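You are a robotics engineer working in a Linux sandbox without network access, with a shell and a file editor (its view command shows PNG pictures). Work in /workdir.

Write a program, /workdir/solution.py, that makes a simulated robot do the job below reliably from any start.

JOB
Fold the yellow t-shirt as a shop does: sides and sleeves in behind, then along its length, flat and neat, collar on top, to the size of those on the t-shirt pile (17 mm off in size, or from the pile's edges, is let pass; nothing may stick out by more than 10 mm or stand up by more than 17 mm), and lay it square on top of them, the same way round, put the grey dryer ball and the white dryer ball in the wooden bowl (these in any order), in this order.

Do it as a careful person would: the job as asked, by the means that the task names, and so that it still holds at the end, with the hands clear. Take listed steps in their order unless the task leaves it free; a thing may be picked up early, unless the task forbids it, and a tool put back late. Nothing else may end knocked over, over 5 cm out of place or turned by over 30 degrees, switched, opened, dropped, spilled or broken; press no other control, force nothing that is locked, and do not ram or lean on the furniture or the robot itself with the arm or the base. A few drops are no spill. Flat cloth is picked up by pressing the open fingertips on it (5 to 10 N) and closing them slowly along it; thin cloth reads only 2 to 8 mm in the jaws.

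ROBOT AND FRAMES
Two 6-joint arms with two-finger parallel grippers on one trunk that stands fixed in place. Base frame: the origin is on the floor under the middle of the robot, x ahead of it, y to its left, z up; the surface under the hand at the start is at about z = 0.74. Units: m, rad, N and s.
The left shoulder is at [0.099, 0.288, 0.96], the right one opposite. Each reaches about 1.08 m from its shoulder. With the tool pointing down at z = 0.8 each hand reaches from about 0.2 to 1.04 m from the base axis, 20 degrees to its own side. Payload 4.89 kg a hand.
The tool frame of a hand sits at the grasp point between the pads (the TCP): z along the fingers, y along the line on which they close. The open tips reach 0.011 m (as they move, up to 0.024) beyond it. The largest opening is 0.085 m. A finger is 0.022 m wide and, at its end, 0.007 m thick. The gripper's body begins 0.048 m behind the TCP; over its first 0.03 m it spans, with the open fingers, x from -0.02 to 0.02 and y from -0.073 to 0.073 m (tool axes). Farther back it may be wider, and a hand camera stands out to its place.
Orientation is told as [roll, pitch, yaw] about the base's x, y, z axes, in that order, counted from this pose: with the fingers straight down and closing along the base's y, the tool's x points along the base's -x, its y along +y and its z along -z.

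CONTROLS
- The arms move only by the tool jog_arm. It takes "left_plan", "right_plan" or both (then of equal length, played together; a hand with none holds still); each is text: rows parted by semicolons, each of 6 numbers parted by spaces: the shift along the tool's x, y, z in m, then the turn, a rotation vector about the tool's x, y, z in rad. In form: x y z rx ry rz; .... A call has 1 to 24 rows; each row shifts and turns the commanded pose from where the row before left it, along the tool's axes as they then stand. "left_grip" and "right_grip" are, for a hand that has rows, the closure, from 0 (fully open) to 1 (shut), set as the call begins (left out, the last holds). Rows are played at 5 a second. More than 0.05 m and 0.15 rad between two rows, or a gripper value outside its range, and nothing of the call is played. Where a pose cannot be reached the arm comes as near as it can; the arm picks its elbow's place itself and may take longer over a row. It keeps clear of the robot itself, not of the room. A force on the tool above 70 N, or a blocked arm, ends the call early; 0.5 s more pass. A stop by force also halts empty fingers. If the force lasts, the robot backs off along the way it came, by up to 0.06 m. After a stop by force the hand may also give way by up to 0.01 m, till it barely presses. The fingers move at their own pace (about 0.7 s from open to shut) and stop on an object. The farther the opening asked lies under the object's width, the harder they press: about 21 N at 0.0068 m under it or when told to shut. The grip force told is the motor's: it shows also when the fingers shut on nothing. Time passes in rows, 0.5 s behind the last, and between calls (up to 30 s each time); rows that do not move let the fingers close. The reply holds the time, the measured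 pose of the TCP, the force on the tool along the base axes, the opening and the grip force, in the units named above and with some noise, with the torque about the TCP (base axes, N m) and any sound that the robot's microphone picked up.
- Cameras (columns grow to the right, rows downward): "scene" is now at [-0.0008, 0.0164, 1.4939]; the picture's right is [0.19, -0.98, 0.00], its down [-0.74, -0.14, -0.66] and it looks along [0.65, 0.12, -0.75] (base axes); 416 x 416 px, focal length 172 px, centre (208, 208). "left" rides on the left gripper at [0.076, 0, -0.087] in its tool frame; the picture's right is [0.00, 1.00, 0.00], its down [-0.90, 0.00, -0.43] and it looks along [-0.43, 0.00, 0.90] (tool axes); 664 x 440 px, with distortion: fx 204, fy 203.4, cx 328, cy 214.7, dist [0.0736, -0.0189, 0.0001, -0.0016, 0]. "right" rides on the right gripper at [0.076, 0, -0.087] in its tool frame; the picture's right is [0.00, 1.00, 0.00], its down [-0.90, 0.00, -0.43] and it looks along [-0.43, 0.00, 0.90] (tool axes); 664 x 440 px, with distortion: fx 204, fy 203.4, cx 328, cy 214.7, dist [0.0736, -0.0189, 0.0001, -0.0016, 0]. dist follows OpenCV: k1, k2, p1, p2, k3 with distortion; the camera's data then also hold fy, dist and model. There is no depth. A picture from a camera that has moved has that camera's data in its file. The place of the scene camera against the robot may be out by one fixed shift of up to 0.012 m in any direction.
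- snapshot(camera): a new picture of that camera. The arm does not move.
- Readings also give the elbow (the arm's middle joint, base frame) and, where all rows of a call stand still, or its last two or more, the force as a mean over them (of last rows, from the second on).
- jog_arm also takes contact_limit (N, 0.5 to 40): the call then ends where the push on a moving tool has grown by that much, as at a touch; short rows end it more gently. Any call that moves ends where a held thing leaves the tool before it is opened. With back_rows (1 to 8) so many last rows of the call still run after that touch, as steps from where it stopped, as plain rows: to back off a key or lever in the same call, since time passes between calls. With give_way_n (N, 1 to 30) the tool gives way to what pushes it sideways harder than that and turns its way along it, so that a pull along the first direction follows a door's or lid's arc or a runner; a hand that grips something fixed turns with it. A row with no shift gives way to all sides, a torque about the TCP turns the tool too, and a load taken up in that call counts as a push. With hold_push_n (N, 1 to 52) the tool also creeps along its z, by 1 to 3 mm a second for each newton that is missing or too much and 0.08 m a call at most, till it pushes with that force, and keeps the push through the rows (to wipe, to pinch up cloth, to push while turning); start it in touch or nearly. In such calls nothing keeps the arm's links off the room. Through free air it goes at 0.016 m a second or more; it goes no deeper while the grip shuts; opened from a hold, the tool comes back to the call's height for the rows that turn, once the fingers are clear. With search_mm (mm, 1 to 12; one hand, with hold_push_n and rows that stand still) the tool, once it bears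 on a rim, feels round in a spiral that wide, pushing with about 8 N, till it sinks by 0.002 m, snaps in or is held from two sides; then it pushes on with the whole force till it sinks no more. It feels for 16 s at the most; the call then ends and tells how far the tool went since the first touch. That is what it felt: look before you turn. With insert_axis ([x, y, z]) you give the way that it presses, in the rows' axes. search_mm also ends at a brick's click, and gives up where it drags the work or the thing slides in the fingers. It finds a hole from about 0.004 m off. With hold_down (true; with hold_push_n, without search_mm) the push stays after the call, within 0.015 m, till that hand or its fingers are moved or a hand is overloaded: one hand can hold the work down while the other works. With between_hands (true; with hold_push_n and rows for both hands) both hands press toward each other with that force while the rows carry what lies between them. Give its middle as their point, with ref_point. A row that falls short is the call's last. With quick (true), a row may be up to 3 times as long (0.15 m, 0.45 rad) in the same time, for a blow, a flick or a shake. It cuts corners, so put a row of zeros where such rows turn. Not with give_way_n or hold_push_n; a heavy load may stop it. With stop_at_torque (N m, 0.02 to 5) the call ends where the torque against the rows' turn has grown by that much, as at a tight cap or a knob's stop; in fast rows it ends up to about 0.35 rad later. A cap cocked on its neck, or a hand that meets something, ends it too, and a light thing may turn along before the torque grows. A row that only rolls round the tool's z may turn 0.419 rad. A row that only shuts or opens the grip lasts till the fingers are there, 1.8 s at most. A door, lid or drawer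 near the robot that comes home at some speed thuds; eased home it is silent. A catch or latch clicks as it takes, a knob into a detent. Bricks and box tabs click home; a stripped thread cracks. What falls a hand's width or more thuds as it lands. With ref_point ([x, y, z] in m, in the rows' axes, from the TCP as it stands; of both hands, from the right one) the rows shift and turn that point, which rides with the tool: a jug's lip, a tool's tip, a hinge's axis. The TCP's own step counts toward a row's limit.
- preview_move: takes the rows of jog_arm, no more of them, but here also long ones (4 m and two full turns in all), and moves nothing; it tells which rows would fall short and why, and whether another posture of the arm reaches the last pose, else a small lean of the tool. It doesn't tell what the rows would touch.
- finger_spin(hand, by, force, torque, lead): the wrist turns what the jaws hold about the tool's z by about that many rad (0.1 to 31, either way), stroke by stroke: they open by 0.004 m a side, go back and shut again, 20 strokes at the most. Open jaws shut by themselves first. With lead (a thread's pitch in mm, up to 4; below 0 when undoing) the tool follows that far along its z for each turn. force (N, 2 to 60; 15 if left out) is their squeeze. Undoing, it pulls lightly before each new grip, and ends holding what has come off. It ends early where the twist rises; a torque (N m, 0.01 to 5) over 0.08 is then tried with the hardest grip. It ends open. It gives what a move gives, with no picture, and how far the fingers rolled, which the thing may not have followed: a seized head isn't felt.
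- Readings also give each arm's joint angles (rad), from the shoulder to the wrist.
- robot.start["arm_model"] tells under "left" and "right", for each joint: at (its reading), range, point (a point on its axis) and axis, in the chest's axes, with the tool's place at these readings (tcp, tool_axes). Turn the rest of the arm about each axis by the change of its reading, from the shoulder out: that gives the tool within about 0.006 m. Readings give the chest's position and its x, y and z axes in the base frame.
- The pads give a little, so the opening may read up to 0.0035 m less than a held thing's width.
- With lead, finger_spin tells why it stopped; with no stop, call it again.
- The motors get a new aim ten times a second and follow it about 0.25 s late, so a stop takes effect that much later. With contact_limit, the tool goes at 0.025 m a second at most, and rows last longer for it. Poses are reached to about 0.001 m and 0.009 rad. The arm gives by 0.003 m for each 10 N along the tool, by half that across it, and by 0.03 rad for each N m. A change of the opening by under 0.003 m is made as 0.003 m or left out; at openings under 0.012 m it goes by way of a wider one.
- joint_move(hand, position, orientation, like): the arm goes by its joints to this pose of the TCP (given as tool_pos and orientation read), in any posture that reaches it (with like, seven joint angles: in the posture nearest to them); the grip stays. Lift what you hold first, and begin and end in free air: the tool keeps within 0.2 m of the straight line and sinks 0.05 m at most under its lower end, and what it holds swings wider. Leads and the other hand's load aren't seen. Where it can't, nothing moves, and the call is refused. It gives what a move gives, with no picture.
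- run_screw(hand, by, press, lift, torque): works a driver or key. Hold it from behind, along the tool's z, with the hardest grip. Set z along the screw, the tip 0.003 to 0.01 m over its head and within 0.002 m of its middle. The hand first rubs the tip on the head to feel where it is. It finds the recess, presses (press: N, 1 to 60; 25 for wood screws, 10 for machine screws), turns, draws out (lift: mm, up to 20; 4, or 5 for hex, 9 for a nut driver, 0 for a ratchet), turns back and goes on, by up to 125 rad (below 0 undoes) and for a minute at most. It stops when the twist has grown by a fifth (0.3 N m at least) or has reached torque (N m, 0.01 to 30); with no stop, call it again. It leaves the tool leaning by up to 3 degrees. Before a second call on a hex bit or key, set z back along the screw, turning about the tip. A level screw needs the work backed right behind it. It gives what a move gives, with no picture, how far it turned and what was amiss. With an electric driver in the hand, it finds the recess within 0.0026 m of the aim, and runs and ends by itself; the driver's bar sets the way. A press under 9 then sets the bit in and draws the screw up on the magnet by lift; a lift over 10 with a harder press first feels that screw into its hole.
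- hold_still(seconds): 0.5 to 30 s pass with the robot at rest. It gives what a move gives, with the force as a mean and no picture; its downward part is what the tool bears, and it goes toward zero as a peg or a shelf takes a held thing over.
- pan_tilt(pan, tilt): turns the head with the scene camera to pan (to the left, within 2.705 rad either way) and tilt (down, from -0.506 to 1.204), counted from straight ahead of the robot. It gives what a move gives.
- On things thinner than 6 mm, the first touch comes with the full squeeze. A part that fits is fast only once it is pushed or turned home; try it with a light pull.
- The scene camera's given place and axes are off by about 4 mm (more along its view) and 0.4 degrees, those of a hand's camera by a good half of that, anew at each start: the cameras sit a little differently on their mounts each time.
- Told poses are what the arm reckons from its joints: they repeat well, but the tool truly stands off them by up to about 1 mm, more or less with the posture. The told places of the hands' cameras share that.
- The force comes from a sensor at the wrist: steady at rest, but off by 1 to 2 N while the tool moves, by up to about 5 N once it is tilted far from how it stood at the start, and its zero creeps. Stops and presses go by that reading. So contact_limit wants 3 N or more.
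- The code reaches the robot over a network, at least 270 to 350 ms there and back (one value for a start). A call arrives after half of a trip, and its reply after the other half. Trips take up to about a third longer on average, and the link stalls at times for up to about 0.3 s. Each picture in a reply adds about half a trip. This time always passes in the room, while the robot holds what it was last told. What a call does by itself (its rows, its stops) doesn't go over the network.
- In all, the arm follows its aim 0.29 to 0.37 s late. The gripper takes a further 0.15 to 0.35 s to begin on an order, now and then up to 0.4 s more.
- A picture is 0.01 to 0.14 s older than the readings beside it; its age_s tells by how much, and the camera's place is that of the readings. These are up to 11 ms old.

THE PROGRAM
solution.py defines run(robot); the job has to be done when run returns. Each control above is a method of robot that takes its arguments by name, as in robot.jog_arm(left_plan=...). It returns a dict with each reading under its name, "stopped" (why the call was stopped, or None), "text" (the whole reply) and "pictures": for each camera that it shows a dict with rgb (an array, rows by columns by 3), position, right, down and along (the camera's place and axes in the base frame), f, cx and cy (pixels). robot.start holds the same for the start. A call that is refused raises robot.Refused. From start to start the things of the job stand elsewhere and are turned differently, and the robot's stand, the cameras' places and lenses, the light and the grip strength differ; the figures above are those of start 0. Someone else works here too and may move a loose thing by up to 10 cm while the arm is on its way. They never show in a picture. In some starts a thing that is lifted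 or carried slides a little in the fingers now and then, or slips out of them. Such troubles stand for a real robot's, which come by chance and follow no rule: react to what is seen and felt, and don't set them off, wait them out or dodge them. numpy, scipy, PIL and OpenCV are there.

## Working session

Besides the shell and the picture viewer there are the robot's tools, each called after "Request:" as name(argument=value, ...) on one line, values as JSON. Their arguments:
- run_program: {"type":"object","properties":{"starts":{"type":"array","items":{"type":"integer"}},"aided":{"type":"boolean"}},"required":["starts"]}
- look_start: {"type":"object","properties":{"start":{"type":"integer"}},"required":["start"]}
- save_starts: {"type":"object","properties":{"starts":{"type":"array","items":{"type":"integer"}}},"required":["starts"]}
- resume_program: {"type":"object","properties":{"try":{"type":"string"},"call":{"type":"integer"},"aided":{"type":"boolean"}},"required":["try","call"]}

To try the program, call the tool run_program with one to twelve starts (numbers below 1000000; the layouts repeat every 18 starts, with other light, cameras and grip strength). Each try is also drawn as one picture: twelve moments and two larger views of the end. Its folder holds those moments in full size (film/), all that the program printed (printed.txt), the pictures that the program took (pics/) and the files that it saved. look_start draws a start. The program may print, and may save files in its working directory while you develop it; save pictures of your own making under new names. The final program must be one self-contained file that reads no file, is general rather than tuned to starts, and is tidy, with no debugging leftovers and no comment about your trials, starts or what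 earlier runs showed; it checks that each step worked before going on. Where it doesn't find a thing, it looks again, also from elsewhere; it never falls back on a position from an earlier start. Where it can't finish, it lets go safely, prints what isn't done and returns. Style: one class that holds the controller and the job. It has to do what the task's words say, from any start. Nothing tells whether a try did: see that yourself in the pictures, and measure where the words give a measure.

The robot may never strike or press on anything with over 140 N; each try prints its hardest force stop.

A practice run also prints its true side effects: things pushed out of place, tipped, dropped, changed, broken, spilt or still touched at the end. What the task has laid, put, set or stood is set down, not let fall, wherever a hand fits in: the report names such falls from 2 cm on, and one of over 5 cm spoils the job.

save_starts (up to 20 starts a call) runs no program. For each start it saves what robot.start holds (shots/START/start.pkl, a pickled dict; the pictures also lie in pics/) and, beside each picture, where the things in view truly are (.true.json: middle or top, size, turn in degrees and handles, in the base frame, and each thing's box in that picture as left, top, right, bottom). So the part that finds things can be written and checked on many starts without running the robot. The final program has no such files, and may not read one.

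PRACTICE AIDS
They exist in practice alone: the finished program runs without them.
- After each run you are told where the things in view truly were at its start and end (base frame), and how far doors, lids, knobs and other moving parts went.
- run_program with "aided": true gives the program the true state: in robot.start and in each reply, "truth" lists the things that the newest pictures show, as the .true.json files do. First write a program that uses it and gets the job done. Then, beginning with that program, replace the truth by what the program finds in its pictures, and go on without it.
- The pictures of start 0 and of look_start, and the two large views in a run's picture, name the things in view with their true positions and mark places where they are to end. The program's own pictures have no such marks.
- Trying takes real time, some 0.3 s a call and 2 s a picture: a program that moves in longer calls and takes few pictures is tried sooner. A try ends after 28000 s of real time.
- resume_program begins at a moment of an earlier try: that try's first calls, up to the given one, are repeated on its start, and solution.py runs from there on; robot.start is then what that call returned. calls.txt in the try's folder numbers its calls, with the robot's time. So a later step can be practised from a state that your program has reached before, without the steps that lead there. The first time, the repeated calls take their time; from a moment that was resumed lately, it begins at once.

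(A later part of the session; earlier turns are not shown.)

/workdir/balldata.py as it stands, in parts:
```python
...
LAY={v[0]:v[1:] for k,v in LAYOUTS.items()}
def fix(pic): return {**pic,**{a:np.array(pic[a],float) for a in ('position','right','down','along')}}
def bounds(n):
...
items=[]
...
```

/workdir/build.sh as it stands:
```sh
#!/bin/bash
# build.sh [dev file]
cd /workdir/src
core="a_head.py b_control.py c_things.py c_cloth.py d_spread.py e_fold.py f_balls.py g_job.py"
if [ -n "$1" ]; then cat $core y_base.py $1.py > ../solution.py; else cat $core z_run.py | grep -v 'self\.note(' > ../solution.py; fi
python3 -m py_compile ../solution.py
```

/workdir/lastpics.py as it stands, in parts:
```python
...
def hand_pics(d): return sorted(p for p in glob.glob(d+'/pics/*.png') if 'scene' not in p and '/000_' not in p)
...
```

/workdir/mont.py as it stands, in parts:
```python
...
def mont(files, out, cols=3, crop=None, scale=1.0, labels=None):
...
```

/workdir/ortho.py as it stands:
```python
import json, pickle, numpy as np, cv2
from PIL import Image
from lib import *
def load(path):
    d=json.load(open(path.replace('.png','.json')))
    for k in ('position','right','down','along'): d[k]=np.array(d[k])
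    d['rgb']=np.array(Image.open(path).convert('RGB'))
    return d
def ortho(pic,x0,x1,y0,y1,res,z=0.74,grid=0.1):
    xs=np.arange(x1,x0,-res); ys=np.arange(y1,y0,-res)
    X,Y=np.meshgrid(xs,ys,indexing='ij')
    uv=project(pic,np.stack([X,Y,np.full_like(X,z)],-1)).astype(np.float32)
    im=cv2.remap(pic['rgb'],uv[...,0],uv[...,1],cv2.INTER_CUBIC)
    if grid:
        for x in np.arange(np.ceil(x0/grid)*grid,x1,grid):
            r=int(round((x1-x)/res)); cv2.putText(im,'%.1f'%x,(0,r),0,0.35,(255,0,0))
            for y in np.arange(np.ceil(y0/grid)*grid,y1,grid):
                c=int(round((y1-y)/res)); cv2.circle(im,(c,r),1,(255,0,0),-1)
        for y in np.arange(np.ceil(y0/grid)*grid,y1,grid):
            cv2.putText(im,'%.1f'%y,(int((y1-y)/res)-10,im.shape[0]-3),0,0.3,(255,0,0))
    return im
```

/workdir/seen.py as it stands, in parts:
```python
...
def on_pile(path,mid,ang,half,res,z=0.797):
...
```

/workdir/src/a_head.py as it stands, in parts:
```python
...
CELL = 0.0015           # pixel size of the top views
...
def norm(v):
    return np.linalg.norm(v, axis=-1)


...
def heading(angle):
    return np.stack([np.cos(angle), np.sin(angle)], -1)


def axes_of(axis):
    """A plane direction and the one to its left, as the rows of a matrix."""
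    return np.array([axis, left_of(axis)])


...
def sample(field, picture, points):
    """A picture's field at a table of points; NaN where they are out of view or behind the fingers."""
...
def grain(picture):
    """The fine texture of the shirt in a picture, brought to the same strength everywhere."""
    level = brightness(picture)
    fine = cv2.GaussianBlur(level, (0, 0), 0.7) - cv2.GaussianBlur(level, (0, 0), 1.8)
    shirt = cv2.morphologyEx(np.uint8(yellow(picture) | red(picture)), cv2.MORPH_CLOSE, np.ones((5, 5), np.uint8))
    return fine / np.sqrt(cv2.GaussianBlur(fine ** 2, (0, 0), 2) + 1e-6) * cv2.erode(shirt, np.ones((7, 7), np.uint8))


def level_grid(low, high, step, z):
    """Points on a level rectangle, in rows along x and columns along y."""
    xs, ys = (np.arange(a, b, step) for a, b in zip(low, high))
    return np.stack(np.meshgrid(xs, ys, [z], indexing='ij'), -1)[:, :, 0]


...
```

Request:
run_program(starts=[1012,1013,1014,1015,1016,1017,1018,1019,1020,1021,1022,1023], aided=false)

```text
start 1012: the program ran to its end; ended at 632 s after 277 calls; force stops 0; side effects: none; picture: runs/031_start1012/film.png
truly, at the start (base frame, m): yellow t-shirt middle [0.574, 0.255, 0.766], its own corners (two of the hem, then the upper outer ends) [[0.591, 0.246, 0.741], [0.565, 0.308, 0.741], [0.548, 0.346, 0.745], [0.63, 0.173, 0.741]], the middle of its top edge [0.589, 0.369, 0.741], 24% lying open; grey dryer ball middle [0.782, -0.323, 0.765], turned -82.0 degrees; bowl top [0.796, 0.45, 0.746], turned -63.0 degrees; white dryer ball middle [0.837, -0.48, 0.765], turned -106.0 degrees; wooden bowl middle [0.796, 0.45, 0.763], turned -63.0 degrees; folded blue t-shirt middle [0.574, -0.441, 0.771], turned -94.0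 degrees; folded green t-shirt middle [0.572, -0.454, 0.75], turned -97.0 degrees
truly, at the end (base frame, m): yellow t-shirt middle [0.562, -0.443, 0.794], its own corners (two of the hem, then the upper outer ends) [[0.655, -0.422, 0.791], [0.657, -0.477, 0.793], [0.571, -0.39, 0.798], [0.593, -0.475, 0.801]], the middle of its top edge [0.662, -0.453, 0.784], 26% lying open; grey dryer ball middle [0.77, 0.45, 0.771], turned -76.0 degrees; bowl top [0.796, 0.45, 0.746], turned -63.0 degrees; white dryer ball middle [0.821, 0.452, 0.771], turned -164.0 degrees; folded blue t-shirt middle [0.573, -0.443, 0.771], turned -96.0 degrees; folded green t-shirt middle [0.571, -0.455, 0.75], turned -98.0 degrees
A go at folding the t-shirt onto the pile ended early: the shirt is not true to the pile.

start 1013: the program ran to its end; ended at 562 s after 242 calls; force stops 0; side effects: none; picture: runs/031_start1013/film.png
truly, at the start (base frame, m): yellow t-shirt middle [0.651, 0.487, 0.766], its own corners (two of the hem, then the upper outer ends) [[0.668, 0.479, 0.741], [0.64, 0.539, 0.741], [0.621, 0.577, 0.745], [0.71, 0.408, 0.741]], the middle of its top edge [0.661, 0.602, 0.741], 24% lying open; grey dryer ball middle [0.928, -0.128, 0.765], turned -108.0 degrees; bowl top [0.896, 0.532, 0.746], turned -103.0 degrees; white dryer ball middle [0.901, -0.276, 0.765], turned -103.0 degrees
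truly, at the end (base frame, m): yellow t-shirt middle [0.648, -0.131, 0.794], its own corners (two of the hem, then the upper outer ends) [[0.731, -0.081, 0.794], [0.729, -0.117, 0.795], [0.669, -0.088, 0.797], [0.655, -0.146, 0.793]], the middle of its top edge [0.745, -0.108, 0.783], 26% lying open; grey dryer ball middle [0.868, 0.53, 0.771], turned -106.0 degrees; bowl top [0.896, 0.532, 0.746], turned -103.0 degrees; white dryer ball middle [0.919, 0.534, 0.771], turned -95.0 degrees; folded blue t-shirt middle [0.655, -0.129, 0.771], turned -76.0 degrees; folded green t-shirt middle [0.656, -0.127, 0.75], turned -77.0 degrees

start 1014: the program ran to its end; ended at 415 s after 196 calls; force stops 0; side effects: none; picture: runs/031_start1014/film.png
truly, at the start (base frame, m): yellow t-shirt middle [0.354, 0.476, 0.766], its own corners (two of the hem, then the upper outer ends) [[0.37, 0.465, 0.741], [0.351, 0.529, 0.741], [0.338, 0.569, 0.745], [0.401, 0.389, 0.741]], the middle of its top edge [0.381, 0.587, 0.741], 24% lying open; grey dryer ball middle [0.597, -0.302, 0.765], turned -68.0 degrees; bowl top [0.592, 0.304, 0.746], turned -59.0 degrees; white dryer ball middle [0.677, -0.347, 0.765], turned -107.0 degrees; wooden bowl middle [0.592, 0.304, 0.763], turned -59.0 degrees; laundry whitener box middle [0.84, 0.65, 0.825], turned -84.0 degrees; folded blue t-shirt middle [0.358, -0.367, 0.771], turned -86.0 degrees; folded green t-shirt middle [0.36, -0.373, 0.75], turned -89.0 degrees
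truly, at the end (base frame, m): yellow t-shirt middle [0.347, -0.368, 0.794], its own corners (two of the hem, then the upper outer ends) [[0.431, -0.336, 0.791], [0.432, -0.382, 0.798], [0.345, -0.38, 0.786], [0.378, -0.412, 0.797]], the middle of its top edge [0.461, -0.362, 0.784], 27% lying open; grey dryer ball middle [0.583, 0.287, 0.771], turned -51.0 degrees; bowl top [0.592, 0.304, 0.746], turned -59.0 degrees; white dryer ball middle [0.61, 0.33, 0.771], turned -56.0 degrees; folded blue t-shirt middle [0.358, -0.368, 0.771], turned -87.0 degrees; folded green t-shirt middle [0.359, -0.375, 0.75], turned -89.0 degrees; wooden bowl middle [0.592, 0.304, 0.763], turned -59.0 degrees
Handling the shirt was broken off: stopped in row 1 (left hand): the held thing left the tool; the commanded pose is now the measured one
A go at putting the balls in the bowl ended early: something is in the way of the ball.

start 1015: the program ran to its end; ended at 697 s after 333 calls; force stops 2, the hardest at 70 N; side effects: none; picture: runs/031_start1015/film.png
truly, at the start (base frame, m): yellow t-shirt middle [0.409, 0.011, 0.766], its own corners (two of the hem, then the upper outer ends) [[0.428, 0.007, 0.741], [0.386, 0.059, 0.741], [0.359, 0.092, 0.745], [0.485, -0.052, 0.741]], the middle of its top edge [0.393, 0.125, 0.741], 24% lying open; grey dryer ball middle [0.721, -0.731, 0.765], turned -97.0 degrees; bowl top [0.577, 0.045, 0.746], turned -90.0 degrees; white dryer ball middle [0.624, -0.74, 0.765], turned -127.0 degrees; folded blue t-shirt middle [0.419, -0.775, 0.771], turned -78.0 degrees; folded green t-shirt middle [0.421, -0.777, 0.75], turned -80.0 degrees; wooden bowl middle [0.577, 0.045, 0.763], turned -90.0 degrees
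truly, at the end (base frame, m): yellow t-shirt middle [0.431, -0.757, 0.794], its own corners (two of the hem, then the upper outer ends) [[0.504, -0.735, 0.79], [0.537, -0.754, 0.793], [0.417, -0.775, 0.789], [0.416, -0.687, 0.793]], the middle of its top edge [0.54, -0.729, 0.783], 27% lying open; grey dryer ball middle [0.551, 0.026, 0.771], turned -81.0 degrees; bowl top [0.571, 0.045, 0.746], turned -80.0 degrees; white dryer ball middle [0.59, 0.063, 0.771], turned -84.0 degrees; wooden bowl middle [0.571, 0.045, 0.763], turned -80.0 degrees
Handling the shirt was broken off: stopped in row 1 (right hand): the force on the tool passed its limit at 70 N (the readings are from after the stop); the commanded pose is now the measured one
A go at folding the t-shirt onto the pile ended early: the shirt is not true to the pile.

start 1016: the program ran to its end; ended at 301 s after 142 calls; force stops 0; side effects: none; picture: runs/031_start1016/film.png
truly, at the start (base frame, m): yellow t-shirt middle [0.475, 0.352, 0.766], its own corners (two of the hem, then the upper outer ends) [[0.494, 0.349, 0.741], [0.45, 0.399, 0.741], [0.422, 0.431, 0.745], [0.554, 0.293, 0.741]], the middle of its top edge [0.453, 0.465, 0.741], 24% lying open; grey dryer ball middle [0.763, -0.246, 0.765], turned -108.0 degrees; bowl top [0.662, 0.345, 0.746], turned -111.0 degrees; white dryer ball middle [0.696, -0.382, 0.765], turned -100.0 degrees; wooden bowl middle [0.662, 0.345, 0.763], turned -111.0 degrees; folded blue t-shirt middle [0.464, -0.299, 0.771], turned -80.0 degrees; folded green t-shirt middle [0.467, -0.301, 0.75], turned -83.0 degrees
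truly, at the end (base frame, m): yellow t-shirt middle [0.453, -0.303, 0.794], its own corners (two of the hem, then the upper outer ends) [[0.538, -0.262, 0.798], [0.546, -0.296, 0.795], [0.492, -0.337, 0.79], [0.48, -0.312, 0.802]], the middle of its top edge [0.557, -0.291, 0.783], 26% lying open; grey dryer ball middle [0.644, 0.323, 0.772], turned -115.0 degrees; bowl top [0.662, 0.345, 0.746], turned -111.0 degrees; white dryer ball middle [0.674, 0.362, 0.772], turned -46.0 degrees; folded blue t-shirt middle [0.465, -0.299, 0.771], turned -80.0 degrees; folded green t-shirt middle [0.467, -0.301, 0.75], turned -83.0 degrees; wooden bowl middle [0.662, 0.345, 0.763], turned -111.0 degrees

start 1017: the program ran to its end; ended at 853 s after 373 calls; force stops 0; side effects: none; picture: runs/031_start1017/film.png
truly, at the start (base frame, m): yellow t-shirt middle [0.639, 0.383, 0.766], its own corners (two of the hem, then the upper outer ends) [[0.657, 0.376, 0.741], [0.626, 0.435, 0.741], [0.606, 0.472, 0.745], [0.702, 0.307, 0.741]], the middle of its top edge [0.645, 0.498, 0.741], 24% lying open; grey dryer ball middle [0.948, -0.212, 0.765], turned -87.0 degrees; bowl top [0.843, 0.313, 0.746], turned -105.0 degrees; white dryer ball middle [0.889, -0.429, 0.765], turned -118.0 degrees; folded blue t-shirt middle [0.62, -0.427, 0.771], turned -99.0 degrees; folded green t-shirt middle [0.617, -0.44, 0.75], turned -102.0 degrees; wooden bowl middle [0.843, 0.313, 0.763], turned -105.0 degrees
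truly, at the end (base frame, m): yellow t-shirt middle [0.613, -0.427, 0.794], its own corners (two of the hem, then the upper outer ends) [[0.706, -0.42, 0.799], [0.695, -0.459, 0.792], [0.611, -0.476, 0.796], [0.619, -0.43, 0.797]], the middle of its top edge [0.704, -0.435, 0.784], 25% lying open; grey dryer ball middle [0.816, 0.325, 0.771], turned -99.0 degrees; bowl top [0.845, 0.319, 0.746], turned -106.0 degrees; white dryer ball middle [0.869, 0.317, 0.771], turned -124.0 degrees; folded blue t-shirt middle [0.62, -0.427, 0.771], turned -99.0 degrees; folded green t-shirt middle [0.617, -0.44, 0.75], turned -102.0 degrees
A go at folding the t-shirt onto the pile ended early: the folded shirt is not flat.
A go at folding the t-shirt onto the pile ended early: the shirt is not folded across neatly.

start 1018: the program ran to its end; ended at 323 s after 145 calls; force stops 0; side effects: none; picture: runs/031_start1018/film.png
truly, at the start (base frame, m): yellow t-shirt middle [0.592, 0.344, 0.766], its own corners (two of the hem, then the upper outer ends) [[0.61, 0.337, 0.741], [0.576, 0.395, 0.741], [0.554, 0.431, 0.745], [0.659, 0.271, 0.741]], the middle of its top edge [0.592, 0.459, 0.741], 24% lying open; grey dryer ball middle [0.855, -0.326, 0.765], turned -70.0 degrees; bowl top [0.784, 0.364, 0.746], turned -64.0 degrees; white dryer ball middle [0.767, -0.392, 0.765], turned -119.0 degrees; folded blue t-shirt middle [0.563, -0.463, 0.771], turned -92.0 degrees; folded green t-shirt middle [0.561, -0.474, 0.75], turned -95.0 degrees; wooden bowl middle [0.784, 0.364, 0.763], turned -64.0 degrees
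truly, at the end (base frame, m): yellow t-shirt middle [0.551, -0.464, 0.794], its own corners (two of the hem, then the upper outer ends) [[0.642, -0.454, 0.789], [0.658, -0.492, 0.788], [0.552, -0.535, 0.791], [0.554, -0.463, 0.786]], the middle of its top edge [0.659, -0.488, 0.788], 28% lying open; grey dryer ball middle [0.808, 0.365, 0.771], turned -76.0 degrees; bowl top [0.784, 0.364, 0.746], turned -64.0 degrees; white dryer ball middle [0.756, 0.365, 0.771], turned -115.0 degrees; folded blue t-shirt middle [0.563, -0.463, 0.771], turned -92.0 degrees; folded green t-shirt middle [0.561, -0.474, 0.75], turned -95.0 degrees

start 1019: the program ran to its end; ended at 361 s after 162 calls; force stops 0; side effects: none; picture: runs/031_start1019/film.png
truly, at the start (base frame, m): yellow t-shirt middle [0.578, 0.351, 0.766], its own corners (two of the hem, then the upper outer ends) [[0.597, 0.348, 0.741], [0.553, 0.398, 0.741], [0.524, 0.43, 0.745], [0.657, 0.292, 0.741]], the middle of its top edge [0.556, 0.464, 0.741], 24% lying open; grey dryer ball middle [0.875, -0.294, 0.765], turned -76.0 degrees; bowl top [0.744, 0.371, 0.746], turned -99.0 degrees; white dryer ball middle [0.771, -0.487, 0.765], turned -63.0 degrees; folded blue t-shirt middle [0.576, -0.378, 0.771], turned -90.0 degrees; folded green t-shirt middle [0.574, -0.387, 0.75], turned -93.0 degrees; wooden bowl middle [0.744, 0.371, 0.763], turned -99.0 degrees
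truly, at the end (base frame, m): yellow t-shirt middle [0.563, -0.374, 0.794], its own corners (two of the hem, then the upper outer ends) [[0.657, -0.347, 0.792], [0.659, -0.384, 0.793], [0.58, -0.371, 0.796], [0.571, -0.402, 0.798]], the middle of its top edge [0.676, -0.379, 0.789], 26% lying open; grey dryer ball middle [0.721, 0.374, 0.771], turned -82.0 degrees; bowl top [0.744, 0.371, 0.746], turned -99.0 degrees; white dryer ball middle [0.772, 0.366, 0.771], turned -71.0 degrees; folded blue t-shirt middle [0.576, -0.378, 0.771], turned -90.0 degrees; folded green t-shirt middle [0.574, -0.387, 0.75], turned -93.0 degrees; wooden bowl middle [0.744, 0.371, 0.763], turned -99.0 degrees

start 1020: the program ran to its end; ended at 333 s after 156 calls; force stops 0; side effects: none; picture: runs/031_start1020/film.png
truly, at the start (base frame, m): yellow t-shirt middle [0.477, 0.449, 0.766], its own corners (two of the hem, then the upper outer ends) [[0.496, 0.446, 0.741], [0.452, 0.497, 0.741], [0.424, 0.528, 0.745], [0.555, 0.389, 0.741]], the middle of its top edge [0.456, 0.562, 0.741], 24% lying open; grey dryer ball middle [0.694, -0.265, 0.765], turned -92.0 degrees; bowl top [0.694, 0.431, 0.746], turned -115.0 degrees; white dryer ball middle [0.758, -0.379, 0.765], turned -70.0 degrees; wooden bowl middle [0.694, 0.431, 0.763], turned -115.0 degrees; folded blue t-shirt middle [0.456, -0.371, 0.771], turned -90.0 degrees; folded green t-shirt middle [0.455, -0.38, 0.75], turned -93.0 degrees
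truly, at the end (base frame, m): yellow t-shirt middle [0.453, -0.376, 0.794], its own corners (two of the hem, then the upper outer ends) [[0.538, -0.352, 0.797], [0.534, -0.388, 0.803], [0.503, -0.358, 0.787], [0.471, -0.424, 0.796]], the middle of its top edge [0.546, -0.369, 0.783], 26% lying open; grey dryer ball middle [0.67, 0.429, 0.771], turned -92.0 degrees; bowl top [0.694, 0.431, 0.746], turned -115.0 degrees; white dryer ball middle [0.721, 0.431, 0.771], turned -70.0 degrees; folded blue t-shirt middle [0.456, -0.371, 0.771], turned -90.0 degrees; folded green t-shirt middle [0.455, -0.38, 0.75], turned -93.0 degrees; wooden bowl middle [0.694, 0.431, 0.763], turned -115.0 degrees

start 1021: the program ran to its end; ended at 1352 s after 564 calls; force stops 0; side effects: none; picture: runs/031_start1021/film.png
truly, at the start (base frame, m): yellow t-shirt middle [0.61, -0.05, 0.766], its own corners (two of the hem, then the upper outer ends) [[0.626, -0.058, 0.741], [0.599, 0.002, 0.741], [0.58, 0.041, 0.745], [0.668, -0.13, 0.741]], the middle of its top edge [0.621, 0.065, 0.741], 24% lying open; grey dryer ball middle [0.812, -0.723, 0.765], turned -58.0 degrees; bowl top [0.851, 0.019, 0.746], turned -88.0 degrees; white dryer ball middle [0.808, -0.824, 0.765], turned -102.0 degrees; folded blue t-shirt middle [0.605, -0.811, 0.771], turned -88.0 degrees; wooden bowl middle [0.851, 0.019, 0.763], turned -88.0 degrees; folded green t-shirt middle [0.604, -0.818, 0.75], turned -91.0 degrees
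truly, at the end (base frame, m): yellow t-shirt middle [0.611, -0.848, 0.79], its own corners (two of the hem, then the upper outer ends) [[0.589, -0.904, 0.742], [0.68, -0.876, 0.783], [0.62, -0.87, 0.799], [0.579, -0.725, 0.744]], the middle of its top edge [0.717, -0.831, 0.784], 32% lying open; grey dryer ball middle [0.823, 0.002, 0.771], turned -52.0 degrees; bowl top [0.845, 0.02, 0.746], turned -80.0 degrees; white dryer ball middle [0.868, 0.032, 0.771], turned -103.0 degrees
A go at folding the t-shirt onto the pile ended early: the shirt does not cover the pile.
A go at folding the t-shirt onto the pile ended early: the shirt could not be spread flat.
A go at folding the t-shirt onto the pile ended early: the shirt could not be spread flat.
A go at folding the t-shirt onto the pile ended early: the shirt is not true to the pile.
Not done: folding the t-shirt onto the pile.
A go at putting the balls in the bowl ended early: a ball is not in the bowl.

start 1022: the program ran to its end; ended at 339 s after 154 calls; force stops 0; side effects: none; picture: runs/031_start1022/film.png
truly, at the start (base frame, m): yellow t-shirt middle [0.616, 0.309, 0.766], its own corners (two of the hem, then the upper outer ends) [[0.632, 0.299, 0.741], [0.61, 0.362, 0.741], [0.595, 0.401, 0.745], [0.667, 0.224, 0.741]], the middle of its top edge [0.638, 0.422, 0.741], 23% lying open; grey dryer ball middle [0.788, -0.236, 0.765], turned -67.0 degrees; bowl top [0.839, 0.501, 0.746], turned -117.0 degrees; white dryer ball middle [0.906, -0.439, 0.765], turned -108.0 degrees; wooden bowl middle [0.839, 0.501, 0.763], turned -117.0 degrees; folded blue t-shirt middle [0.623, -0.435, 0.771], turned -94.0 degrees; folded green t-shirt middle [0.621, -0.447, 0.75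], turned -96.0 degrees
truly, at the end (base frame, m): yellow t-shirt middle [0.613, -0.435, 0.794], its own corners (two of the hem, then the upper outer ends) [[0.701, -0.422, 0.798], [0.685, -0.455, 0.792], [0.645, -0.489, 0.791], [0.639, -0.48, 0.799]], the middle of its top edge [0.721, -0.444, 0.786], 26% lying open; grey dryer ball middle [0.813, 0.499, 0.771], turned -71.0 degrees; bowl top [0.839, 0.501, 0.746], turned -117.0 degrees; white dryer ball middle [0.865, 0.502, 0.771], turned -103.0 degrees; folded blue t-shirt middle [0.623, -0.435, 0.771], turned -94.0 degrees; folded green t-shirt middle [0.621, -0.447, 0.75], turned -96.0 degrees

start 1023: the program ran to its end; ended at 364 s after 174 calls; force stops 0; side effects: none; picture: runs/031_start1023/film.png
truly, at the start (base frame, m): yellow t-shirt middle [0.473, 0.453, 0.766], its own corners (two of the hem, then the upper outer ends) [[0.492, 0.453, 0.741], [0.441, 0.496, 0.741], [0.409, 0.523, 0.745], [0.56, 0.405, 0.741]], the middle of its top edge [0.435, 0.562, 0.741], 24% lying open; grey dryer ball middle [0.725, -0.271, 0.765], turned -83.0 degrees; bowl top [0.678, 0.358, 0.746], turned -57.0 degrees; white dryer ball middle [0.676, -0.406, 0.765], turned -60.0 degrees; wooden bowl middle [0.678, 0.358, 0.763], turned -57.0 degrees; folded blue t-shirt middle [0.457, -0.317, 0.771], turned -89.0 degrees; folded green t-shirt middle [0.456, -0.325, 0.75], turned -92.0 degrees
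truly, at the end (base frame, m): yellow t-shirt middle [0.449, -0.321, 0.794], its own corners (two of the hem, then the upper outer ends) [[0.541, -0.294, 0.797], [0.517, -0.314, 0.793], [0.504, -0.308, 0.786], [0.461, -0.362, 0.8]], the middle of its top edge [0.554, -0.303, 0.783], 26% lying open; grey dryer ball middle [0.653, 0.363, 0.771], turned -91.0 degrees; bowl top [0.678, 0.358, 0.746], turned -57.0 degrees; white dryer ball middle [0.703, 0.355, 0.771], turned -66.0 degrees; folded blue t-shirt middle [0.457, -0.317, 0.771], turned -89.0 degrees; folded green t-shirt middle [0.456, -0.325, 0.75], turned -92.0 degrees; wooden bowl middle [0.678, 0.358, 0.763], turned -57.0 degrees
```

```bash
cd /workdir; ls runs | tail -16; ls runs/031_start1021; ls runs/031_start1021/pics | wc -l; cat lastpics.py; cat seen.py | head -40; cat endpics.py
```

```text
026_start125
026_start133
026_start139
026_start143
031_start1012
031_start1013
031_start1014
031_start1015
031_start1016
031_start1017
031_start1018
031_start1019
031_start1020
031_start1021
031_start1022
031_start1023
calls.txt
film
film.png
pics
printed.txt
solution.py
194
import sys,glob,re
from ortho import *; from mont import mont
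def dirs(run): return sorted(glob.glob(f'runs/{run}_*'),key=lambda d:int(re.findall(r'\d+',d)[-1]))
def hand_pics(d): return sorted(p for p in glob.glob(d+'/pics/*.png') if 'scene' not in p and '/000_' not in p)
def crop(path,half=0.3,res=0.0015):
    pic=load(path); m=yellow(pic['rgb'])
    if m.sum()<10: return np.zeros((int(2*half/res),)*2+(3,),np.uint8)
    v,u=np.nonzero(m); P=on_plane(pic,np.c_[u,v][::7],0.745); c=(P.max(0)+P.min(0))/2
    return ortho(pic,c[0]-half,c[0]+half,c[1]-half,c[1]+half,res,0.745)
if __name__=='__main__':
    k=int(sys.argv[2]); D=dirs(sys.argv[1])
    mont([crop(hand_pics(d)[k]) for d in D],'v/a.png',cols=4,labels=[d[5:] for d in D])
import sys
from stereo import *
# seen.py RUN starts stages res cols half : stage 0 = flat shirt, 1 first side, 2 strip, 3 packet, 4 on pile ...
def seen(d):
    L=open(d+'/log.txt').read().split('\n'); out=[]; last=None; zero=0
    for l in L:
        m=re.findall(r'PIC#(\d+)',l)
        if m: last=int(m[0])
        if l=='SEEN': out.append(last)
        if l.startswith('fit'): zero=len(out)-1
    return out,zero
def pile_at(d,k):
    t=open(d+'/log.txt').read(); e=t.find('PIC#%d '%(k+1)); t=t[:e] if e>0 else t
    m=re.findall(r'folded blue t-shirt \[([^\]]*)\] (\S+)',t)[-1]
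    return np.array(eval(m[0]))[:2],np.radians(float(m[1])+90)
def on_pile(path,mid,ang,half,res,z=0.797):
    pic=load(path); u=np.array([np.cos(ang),np.sin(ang)]); v=np.array([-u[1],u[0]]); s=np.arange(half,-half,-res)
    P=mid+s[:,None,None]*u+s[None,:,None]*v
    uv=project(pic,np.dstack([P,np.full(P.shape[:2],z)])).astype(np.float32)
    im=cv2.remap(pic['rgb'],uv[...,0],uv[...,1],cv2.INTER_CUBIC); c=half/res
    for a,b,col in ((0.1145,0.0945,(255,0,0)),):
        for sx in (1,-1):
            for sy in (1,-1):
                p=(int(c+sy*b/res),int(c+sx*a/res)); cv2.line(im,p,(p[0]-sy*25,p[1]),col); cv2.line(im,p,(p[0],p[1]-sx*25),col)
    return im
if __name__=='__main__':
    run=sys.argv[1]; ims=[];L=[]; res=float(sys.argv[4]); half=float(sys.argv[6])
    for s in eval(sys.argv[2]):
        d=f'runs/{run}_start{s}'; P,z=seen(d); H=hand_pics(d)
        for st in eval(sys.argv[3]):
            if z+st>=len(P): ims.append(np.zeros((10,10,3),np.uint8)); L.append(''); continue
            k=P[z+st]
            ims.append(on_pile(H[k],*pile_at(d,k),half,res) if st>=4 else crop(H[k],half,res)); L.append('%d stage %d'%(s,st))
    mont(ims,'v/a.png',cols=int(sys.argv[5]),labels=L)
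import sys
from lastpics import *
run=sys.argv[1]; S=eval(sys.argv[2]); ks=eval(sys.argv[3]); half=float(sys.argv[4]); res=float(sys.argv[5]); ims=[];L=[]
for s in S:
    H=hand_pics(f'runs/{run}_start{s}')
    for k in ks: ims.append(crop(H[k],half,res)); L.append('%d #%d'%(s,k%len(H)))
mont(ims,'v/a.png',cols=int(sys.argv[6]),labels=L)
```

View /workdir/runs/031_start1021/film.png

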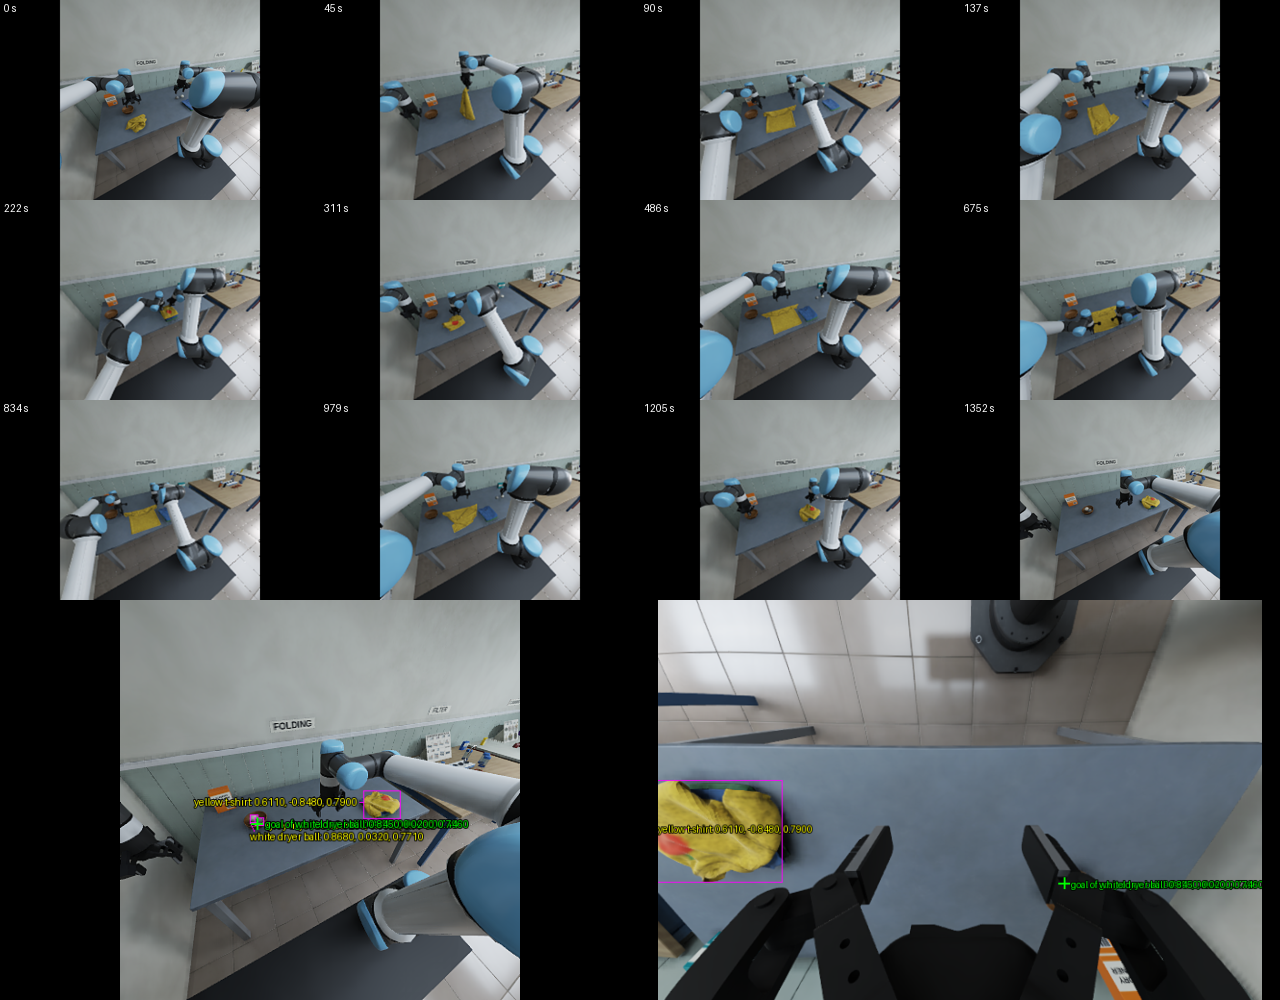

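```bash
cd /workdir; export OMP_NUM_THREADS=1 OPENBLAS_NUM_THREADS=1; ./build.sh y_exp; head -c 1500 runs/031_start1016/calls.txt; echo; ls runs/031_start1016/pics | tr '\n' ' '; cat runs/031_start1016/printed.txt; ls runs/031_start1016/film; cat stereo.py | head -40; cat hmap.py
```

```text
1 2.0 s jog_arm
2 2.3 s snapshot
3 2.7 s snapshot
4 4.8 s jog_arm
5 5.1 s snapshot
6 7.2 s jog_arm
7 7.5 s snapshot
8 9.9 s jog_arm
9 10.1 s snapshot
10 11.7 s jog_arm
11 14.4 s jog_arm
12 16.9 s jog_arm
13 18.6 s jog_arm
14 20.6 s jog_arm
15 22.0 s jog_arm
16 25.5 s jog_arm
17 27.6 s jog_arm
18 29.3 s jog_arm
19 31.5 s jog_arm
20 31.8 s snapshot
21 34.6 s jog_arm
22 36.4 s jog_arm
23 39.1 s jog_arm
24 44.2 s jog_arm
25 48.3 s jog_arm
26 51.5 s jog_arm
27 54.3 s jog_arm
28 54.6 s snapshot
29 56.2 s jog_arm
30 56.5 s snapshot
31 59.4 s jog_arm
32 61.1 s jog_arm
33 64.1 s jog_arm
34 69.8 s jog_arm
35 72.2 s jog_arm
36 74.4 s jog_arm
37 74.7 s snapshot
38 77.7 s jog_arm
39 79.4 s jog_arm
40 85.9 s jog_arm
41 89.5 s jog_arm
42 93.0 s jog_arm
43 95.3 s jog_arm
44 97.6 s jog_arm
45 97.9 s snapshot
46 101.1 s jog_arm
47 102.8 s jog_arm
48 106.6 s jog_arm
49 110.5 s jog_arm
50 114.4 s jog_arm
51 117.2 s jog_arm
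52 119.5 s jog_arm
53 119.8 s snapshot
54 122.8 s jog_arm
55 124.5 s jog_arm
56 127.7 s jog_arm
57 131.0 s jog_arm
58 134.2 s jog_arm
59 136.4 s jog_arm
60 136.7 s snapshot
61 140.0 s jog_arm
62 141.8 s jog_arm
63 148.3 s jog_arm
64 152.2 s jog_arm
65 155.3 s jog_arm
66 157.9 s jog_arm
67 158.2 s snapshot
68 161.3 s jog_arm
69 163.3 s jog_arm
70 167.0 s jog_arm
71 172.0 s jog_arm
72 175.3 s jog_arm
73 177.7 s jog_arm
74 178.0 s snapshot
75 180.2 s jog_arm
76 180.5 s snapshot
77 183.6 s jog_arm
78 185.3 s jog_arm
79 188.5 s jog_arm
80 193.2 s jog_arm
81 197.6 s jog_arm
82 200.5
000_left.json 000_left.png 000_right.json 000_right.png 000_scene.json 000_scene.png 002_left.json 002_left.png 003_right.json 003_right.png 005_left.json 005_left.png 008_right.json 008_right.png 010_right.json 010_right.png 025_left.json 025_left.png 036_right.json 036_right.png 038_right.json 038_right.png 047_right.json 047_right.png 058_right.json 058_right.png 069_right.json 069_right.png 078_right.json 078_right.png 088_right.json 088_right.png 097_right.json 097_right.png 099_right.json 099_right.png 109_right.json 109_right.png 123_right.json 123_right.png 125_right.json 125_right.png 133_right.json 133_right.png 135_right.json 135_right.png 137_left.json 137_left.png 139_left.json 139_left.png 141_right.json 141_right.png 143_right.json 143_right.png 150_right.json 150_right.png 158_right.json 158_right.png 165_right.json 165_right.png 173_left.json 173_left.png 00_0s.png
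01_17s.png
02_35s.png
03_59s.png
04_86s.png
05_107s.png
06_131s.png
07_158s.png
08_188s.png
09_223s.png
10_263s.png
11_301s.png
import sys,re,json
from lastpics import *
exec(open('src/a_head.py').read())
def heights(a,b,mid,half,z0,z1,res=0.001,sig=5):
    s=np.arange(-half,half,res); X,Y=np.meshgrid(mid[0]-s,mid[1]-s,indexing='ij')
    def hp(p):
        g=p['rgb'].astype(np.float32).mean(2); g=np.log(g+5); return cv2.GaussianBlur(g,(0,0),0.7)-cv2.GaussianBlur(g,(0,0),2.5)
    A,B=hp(a),hp(b); Z=np.arange(z0,z1,0.001); C=[]; G=lambda x:cv2.GaussianBlur(x,(0,0),sig)
    for z in Z:
        P=np.dstack([X,Y,np.full_like(X,z)]); v=[]
        for p,im in ((a,A),(b,B)):
            uv=project(p,P).astype(np.float32); v.append(cv2.remap(im,uv[...,0],uv[...,1],cv2.INTER_CUBIC))
        C.append(G(v[0]*v[1])/np.sqrt(G(v[0]**2)*G(v[1]**2)+1e-12))
    C=np.array(C); H=Z[C.argmax(0)]; H=cv2.medianBlur(H.astype(np.float32),5)
    uv=project(a,np.dstack([X,Y,H])).astype(np.float32); rgb=cv2.remap(a['rgb'],uv[...,0],uv[...,1],cv2.INTER_LINEAR)
    return H,C.max(0),rgb,X,Y
def pile_of(d):
    m=re.findall(r'folded blue t-shirt \[([^\]]*)\] (\S+)',open(d+'/log.txt').read())[-1]
    return np.array(eval(m[0]))[:2],np.radians(float(m[1])+90)
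def show(d,k,onpile,res=0.001,half=0.15):
    Hs=hand_pics(d); a,b=load(Hs[k]),load(Hs[k+1]); base=0.782 if onpile else 0.74
    v,u=np.nonzero(yellow(a['rgb'])); P=on_plane(a,np.c_[u,v][::7],base+0.01); mid=(P.max(0)+P.min(0))/2
    if onpile: mid,ang=pile_of(d)
    H,c,rgb,X,Y=heights(a,b,mid,half,base-0.005,base+0.06,res,0.005/res)
    flat=cv2.remap(a['rgb'],*project(a,np.dstack([X,Y,np.full_like(X,base+0.014)])).astype(np.float32).transpose(2,0,1),cv2.INTER_LINEAR)
    col=cv2.applyColorMap(np.uint8(np.clip((H-base)/0.04,0,1)*255),cv2.COLORMAP_JET)[...,::-1].copy(); col[(yellow(flat)==0)|(c<0.25)]=0
    if onpile:
        u=heading(ang); box=np.array([mid+i*u*0.1145+j*left_of(u)*0.0945 for i,j in ((1,1),(1,-1),(-1,-1),(-1,1))])
        for im in (col,flat): cv2.polylines(im,[np.int32((mid+half-box)[:,::-1]/res)],True,(255,255,255) if im is col else (0,0,0),1)
    return flat,col
if __name__=='__main__':
    run=sys.argv[1]; ims=[];L=[]
    for s in eval(sys.argv[2]):
        for k,onp in eval(sys.argv[3]):
            ims+=list(show(f'runs/{run}_start{s}',k,onp,float(sys.argv[4]))); L+=['%d %d'%(s,k),'0..40mm']
    mont(ims,'v/a.png',cols=int(sys.argv[5]),labels=L)
from seen import *
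import seen as S
exec(open('balldata.py').read().split('items=[]')[0])
ims=[];Ls=[]
for s in eval(sys.argv[2]):
    d=f'runs/{sys.argv[1]}_start{s}'; H=hand_pics(d); L=open(d+'/log.txt').read().split('\n'); pairs=[]
    for l in L:
        m=re.findall(r'PIC#(\d+)',l)
        if m: last=int(m[0])
        if 'shirt top' in l: top=float(l.split()[2])
        if l=='PAIRED': pairs.append((last,top))
    for k,top in pairs[-2:]:
        pics=[fix(load(H[j])) for j in (k-1,k)]; mid,a=S.pile_at(d,k); g=level_grid((-.125,-.105),(.125,.105),CELL,0)[::-1,::-1,:2]@axes_of(heading(a))+mid; G=[grain(p) for p in pics]; M=[]
        for mm in range(64):
            P=np.dstack([g,np.full(g.shape[:2],0.782+mm/1000)]); A,B=(np.nan_to_num(sample(f,p,P)) for f,p in zip(G,pics)); M.append(cv2.GaussianBlur(A*B,(0,0),0.007/CELL))
        h=cv2.medianBlur(np.uint8(np.argmax(M,0)*(np.max(M,0)>0.2)),11)
        ims.append(cv2.resize(cv2.applyColorMap(np.uint8(np.clip((h-10.)*7.3,0,255)),cv2.COLORMAP_JET)[...,::-1].copy(),None,fx=1.5,fy=1.5)); Ls.append('%d true %.0f max %d med %d'%(s,(top-.782)*1000,h.max(),np.median(h[h>5])))
mont(ims,'v/a.png',cols=8,labels=Ls)
```

```bash
cd /workdir; sed -n 1,149p src/e_fold.py
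```

```text
    # ---- Folding ----

    def demand(self, measure, limit, complaint):
        """Halt if a measure of the shirt is over its limit, which eases from one go to the next."""
        if measure > limit + self.slack:
            raise Halted(complaint)

    @staticmethod
    def side_line(shirt, ends, out):
        """A line moved onto the straight edge of the outline near it, and how far the outline strays from it."""
        along, length = unit(ends[1] - ends[0]), norm(ends[1] - ends[0])
        run, off = np.array([along, out]) @ (shirt.edge - ends[0]).T
        near = (run > 0.02) & (run < length - 0.02) & (np.abs(off) < 0.06) & (shirt.normals @ out > 0.5)
        if near.sum() * 0.003 < length / 2:
            raise Halted('a side of the shirt is not straight')
        weights = np.ones(near.sum())
        for _ in range(6):
            line = np.polyfit(run[near], off[near], 1, w=weights)
            weights = 1 / np.hypot(1, (off[near] - np.polyval(line, run[near])) / 0.003)
        return ends + np.outer(np.polyval(line, [0, length]), out), (off - np.polyval(line, run)).max()

    def box_of(self, shirt, axis):
        """The box that a folded shirt lies in, given its axis roughly, and how far its outline strays beyond the sides."""
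        axes = axes_of(axis)
        low, high = np.percentile(shirt.edge @ axes.T, [1, 99], axis=0)
        line = np.array([[low[0], (low[1] + high[1]) / 2], [high[0], (low[1] + high[1]) / 2]]) @ axes
        sides, strays = zip(*[self.side_line(shirt, line + PILE_HALF[1] * out, out) for out in (axes[1], -axes[1])])
        line, half = np.mean(sides, 0), np.array([high[0] - low[0], norm(sides[0] - sides[1]).mean()]) / 2
        self.note('box', (2 * half).round(4), 'widths', norm(sides[0] - sides[1]).round(4), 'stray', round(max(strays), 4))
        return Thing(line.mean(0), unit(line[1] - line[0]), half, 0.0, self.table), max(strays)

    @staticmethod
    def arc_stations(held, way, spans, landing, bulge):
        """Stations that take pinched cloth over one way, each pinch by its span, in a gable that bulges toward an arc."""
        shares = np.array([0.1, 0.3, 0.5, 0.7, 0.9, 1.0])
        rises = (1 - bulge) * np.minimum(shares, 1 - shares) + bulge * np.sqrt(shares * (1 - shares))
        return [Station(held + np.outer(share * spans, way), landing + spans * rise, step=0.035)
                for share, rise in zip(shares, rises)]

    def plan_side_fold(self, shirt, line, out):
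        """Plan to fold a side in over a line from hem to collar, by its sleeve and as near to its hem as a hand reaches.

        After a failure the fingers gather more cloth, and deeper in the sleeve.
        """
        along, gather = unit(line[1] - line[0]), 0.038 if self.failures else 0.03
        hem, sleeve = self.edge_along(shirt, line[0] + 0.04 * out, -along), line[0] + 0.325 * along + 0.1 * out

        def options():
            for rank, inset in enumerate((0.02, 0.045, 0.07, 0.095)):
                edge = np.array([self.edge_along(shirt, point, out) for point in (hem + inset * along, sleeve)])
                held = edge - np.outer(gather / 2 - 0.004 + np.array([0, 0.008 * min(1 + self.failures, 3)]), out)
                stations = self.arc_stations(held, -out, 2 * (held - line[0]) @ out - gather, np.array([0.007, 0.012]), 0.4)
                stations += self.leave_stations(stations[-1], -out, 0.024, 0.045)
                yield 1.5 * rank, [Pinch(point, out) for point in held], stations

        return self.best_handling(options(), gather)

    def fold_side(self, shirt, line_in, out):
        """Fold a side in over the line that line_in finds for the shirt's outline."""
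        if not self.persist(shirt, lambda seen: self.plan_side_fold(seen, line_in(seen), out)):
            raise Halted('a side of the shirt is out of reach')

    def fold_sides(self, shirt):
        """Fold both sides in; returns the outline of the strip and its box, whose axis points to the collar."""
        first = shirt.place([[STRIP_WIDTH / 2, 0.0], [STRIP_WIDTH / 2, 0.425]])
        across = left_of(unit(first[1] - first[0]))
        rest = shirt.edge[(shirt.edge - first[0]) @ across > 0]
        self.fold_side(shirt, lambda seen: first, -across)
        shirt = self.see_shirt(np.vstack([first, rest]), 0.04)
        self.note('first moved', ((self.side_line(shirt, first, -across)[0] - first) @ -across).round(4))
        first, stray = self.side_line(shirt, first, -across)
        self.demand(stray, 0.015, 'the first side is not folded in neatly')
        along = unit(first[1] - first[0])
        across = left_of(along)
        self.fold_side(shirt, lambda seen: self.side_line(seen, first, -across)[0] + STRIP_WIDTH * across, across)
        strip = self.see_shirt(np.vstack([first, first + STRIP_WIDTH * across]), 0.045)
        box, stray = self.box_of(strip, along)
        self.demand(max(stray, abs(2 * box.half[1] - STRIP_WIDTH - 0.005), LENGTH - 0.015 - 2 * box.half[0]), 0.015,
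                    'the sides are not folded in neatly')
        return strip, box

    def end_pinches(self, shirt, box, gather, tip, farthest=np.inf):
        """Pinches that straddle, at its corners, the end of a folded shirt to which its box's axis points.

        If a layer reaches no farther than so far from the middle, the pinches are drawn in a little toward its end.
        """
        pinches = []
        for out in np.outer([1, -1], left_of(box.axis)):
            side = self.edge_along(shirt, box.middle + (box.half[0] - 0.06) * box.axis + box.half[1] * out, out)
            end = self.edge_along(shirt, side - 0.02 * out, box.axis)
            inset = gather / 2 - 0.004 + np.clip((end - box.middle) @ box.axis - farthest, 0, 0.015)
            self.note('end at %.4f inset %.4f' % ((end - box.middle) @ box.axis + box.half[0], inset))
            pinches.append(Pinch(end - inset * box.axis, box.axis, 0.1 * out + tip * box.axis))
        return pinches

    def plan_cross_fold(self, strip, box, pull):
        """Plan to draw the strip nearer by its shoulders and to fold these over onto the hem."""
        gather, way = 0.045, -box.axis
        pinches = self.end_pinches(strip, box, gather, 0.04)
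        held = np.array([pinch.point for pinch in pinches])
        stations = [Station(held - share * pull * way, height, step=0.03) for share, height in ((0.2, 0.035), (1.0, 0.04))]
        stations += self.arc_stations(held - pull * way, way, 2 * (box.middle - held) @ way - gather + 0.008, 0.015, 0.65)
        return self.best_handling([(0, pinches, stations + self.leave_stations(stations[-1], way, 0.024, 0.06))], gather)

    def fold_across(self, strip, box):
        """Fold the strip in half; returns the outline of the packet and its box, whose axis points to the collar."""
        way, pull = -box.axis, np.clip(box.middle[0] + box.half[0] - 0.82, 0.02, 0.18)
        hem = box.middle + (box.half[0] - pull - 0.03) * way
        if not self.persist(strip, lambda seen: self.plan_cross_fold(seen, box, pull)):
            raise Halted('the shoulders of the shirt are out of reach')
        packet = self.see_shirt(box_corners(box._replace(middle=hem - PACKET[0] / 2 * way, half=PACKET / 2)), 0.045)
        box, stray = self.box_of(packet, way)
        self.demand(max(stray, abs(2 * box.half[0] - PACKET[0]) - 0.01, self.collar_misfit(packet, box) - 0.012), 0.012,
                    'the shirt is not folded across neatly')
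        return packet, box

    def collar_misfit(self, packet, box):
        """How far the top layer of a packet falls short of the open end or lies to one side, told by the print on it."""
        if packet.print is None:
            return np.inf
        along, across = axes_of(box.axis) @ (packet.print - box.middle)
        self.note('print to end %.4f aside %.4f' % (box.half[0] - along, across))
        return max(box.half[0] - along - PRINT_TO_NECK, abs(across) - 0.008)

    # ---- Laying the shirt on the pile ----

    def plan_transfer(self, packet, box):
        """Plan to lift the packet by the corners of its open end, hem and shoulders together, and to lay it on the pile."""
        pile, gather = self.things['pile'], 0.055
        hem = np.inf if packet.print is None else PRINT_TO_HEM - 2 * box.half[0] - (packet.print - box.middle) @ box.axis
        pinches = self.end_pinches(packet, box, gather, 0.08, hem)
        held = np.array([pinch.point for pinch in pinches])
        own = (held - box.middle) @ axes_of(box.axis).T * [1, 1.04] + [box.half[0] - PACKET[0] / 2 - 0.019, 0]
        ends, steps = pile.middle + own @ axes_of(pile.axis), (0.03, 0.04, 0.04, 0.04, 0.03, 0.02)

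        def options():
            for rank, drag in enumerate((0.04, 0.025, 0.01)):
                stations = self.lay_stations(held, ends, pile.axis, 0.2, drag, -0.3, PILE_HEIGHT)
                stations[:2] = Station(held - 0.02 * box.axis, 0.05), Station(held - 0.12 * box.axis, 0.2)
                stations[2] = stations[2]._replace(points=(stations[1].points + stations[3].points) / 2)
                stations[5] = stations[5]._replace(height=PILE_HEIGHT + 0.012)
                stations = [station._replace(step=step) for station, step in zip(stations, steps)]
                yield 10 * rank, pinches, stations + self.leave_stations(stations[-1], pile.axis, 0.04, 0.07)

        return self.best_handling(options(), gather)

    def lay_on_pile(self, packet, box):
        """Lay the packet on the pile. A pile that only one hand can reach is slid nearer first, as little as will do."""
```

```bash
cd /workdir; export OMP_NUM_THREADS=1 OPENBLAS_NUM_THREADS=1; cat > final.py <<'E'
import sys
from seen import *
exec(open('balldata.py').read().split('items=[]')[0])
# final.py RUN "{start:(x,y,yaw)}" : last stereo pair over the pile
def pairs(d):
    H=hand_pics(d); J=[json.load(open(p[:-4]+'.json')) for p in H]
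    return H,[k for k in range(1,len(H)) if H[k][-8:]==H[k-1][-8:] and abs(norm(np.subtract(J[k]['position'],J[k-1]['position']))-0.09)<0.003]
def view(pics,mid,a):
    g=level_grid((-.15,-.13),(.15,.13),CELL,0)[::-1,::-1,:2]@axes_of(heading(a))+mid; G=[grain(p) for p in pics]; M=[]
    for mm in range(64):
        P=np.dstack([g,np.full(g.shape[:2],0.782+mm/1000)]); A,B=(np.nan_to_num(sample(f,p,P)) for f,p in zip(G,pics)); M.append(cv2.GaussianBlur(A*B,(0,0),0.007/CELL))
    h=cv2.medianBlur(np.uint8(np.argmax(M,0)*(np.max(M,0)>0.2)),11)
    return h
if __name__=='__main__':
    ims=[];Ls=[]
    for s,(x,y,yaw) in eval(sys.argv[2]).items():
        d=f'runs/{sys.argv[1]}_start{s}'; H,K=pairs(d); k=K[-1]; mid=np.array([x,y]); a=np.radians(yaw+90)
        ims.append(on_pile(H[k-1],mid,a,0.15,0.0008)); Ls.append('%d #%d'%(s,k-1))
        h=view([fix(load(H[j])) for j in (k-1,k)],mid,a); inner=h[18:-18,16:-16]
        ims.append(cv2.resize(cv2.applyColorMap(np.uint8(np.clip((h-10.)*7.3,0,255)),cv2.COLORMAP_JET)[...,::-1].copy(),(325,375))); Ls.append('max %d med %d'%(inner.max(),np.median(h[h>5])))
    mont(ims,'v/a.png',cols=int(sys.argv[3]),labels=Ls)
E
python3 final.py 031 "{1012:(0.573,-0.443,-96),1014:(0.358,-0.368,-87),1016:(0.465,-0.299,-80),1017:(0.62,-0.427,-99),1018:(0.563,-0.463,-92),1019:(0.576,-0.378,-90)}" 4; cp v/a.png v/b.png;  python3 final.py 031 "{1020:(0.456,-0.371,-90),1022:(0.623,-0.435,-94),1023:(0.457,-0.317,-89)}" 4
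```

```text
(no output)
```

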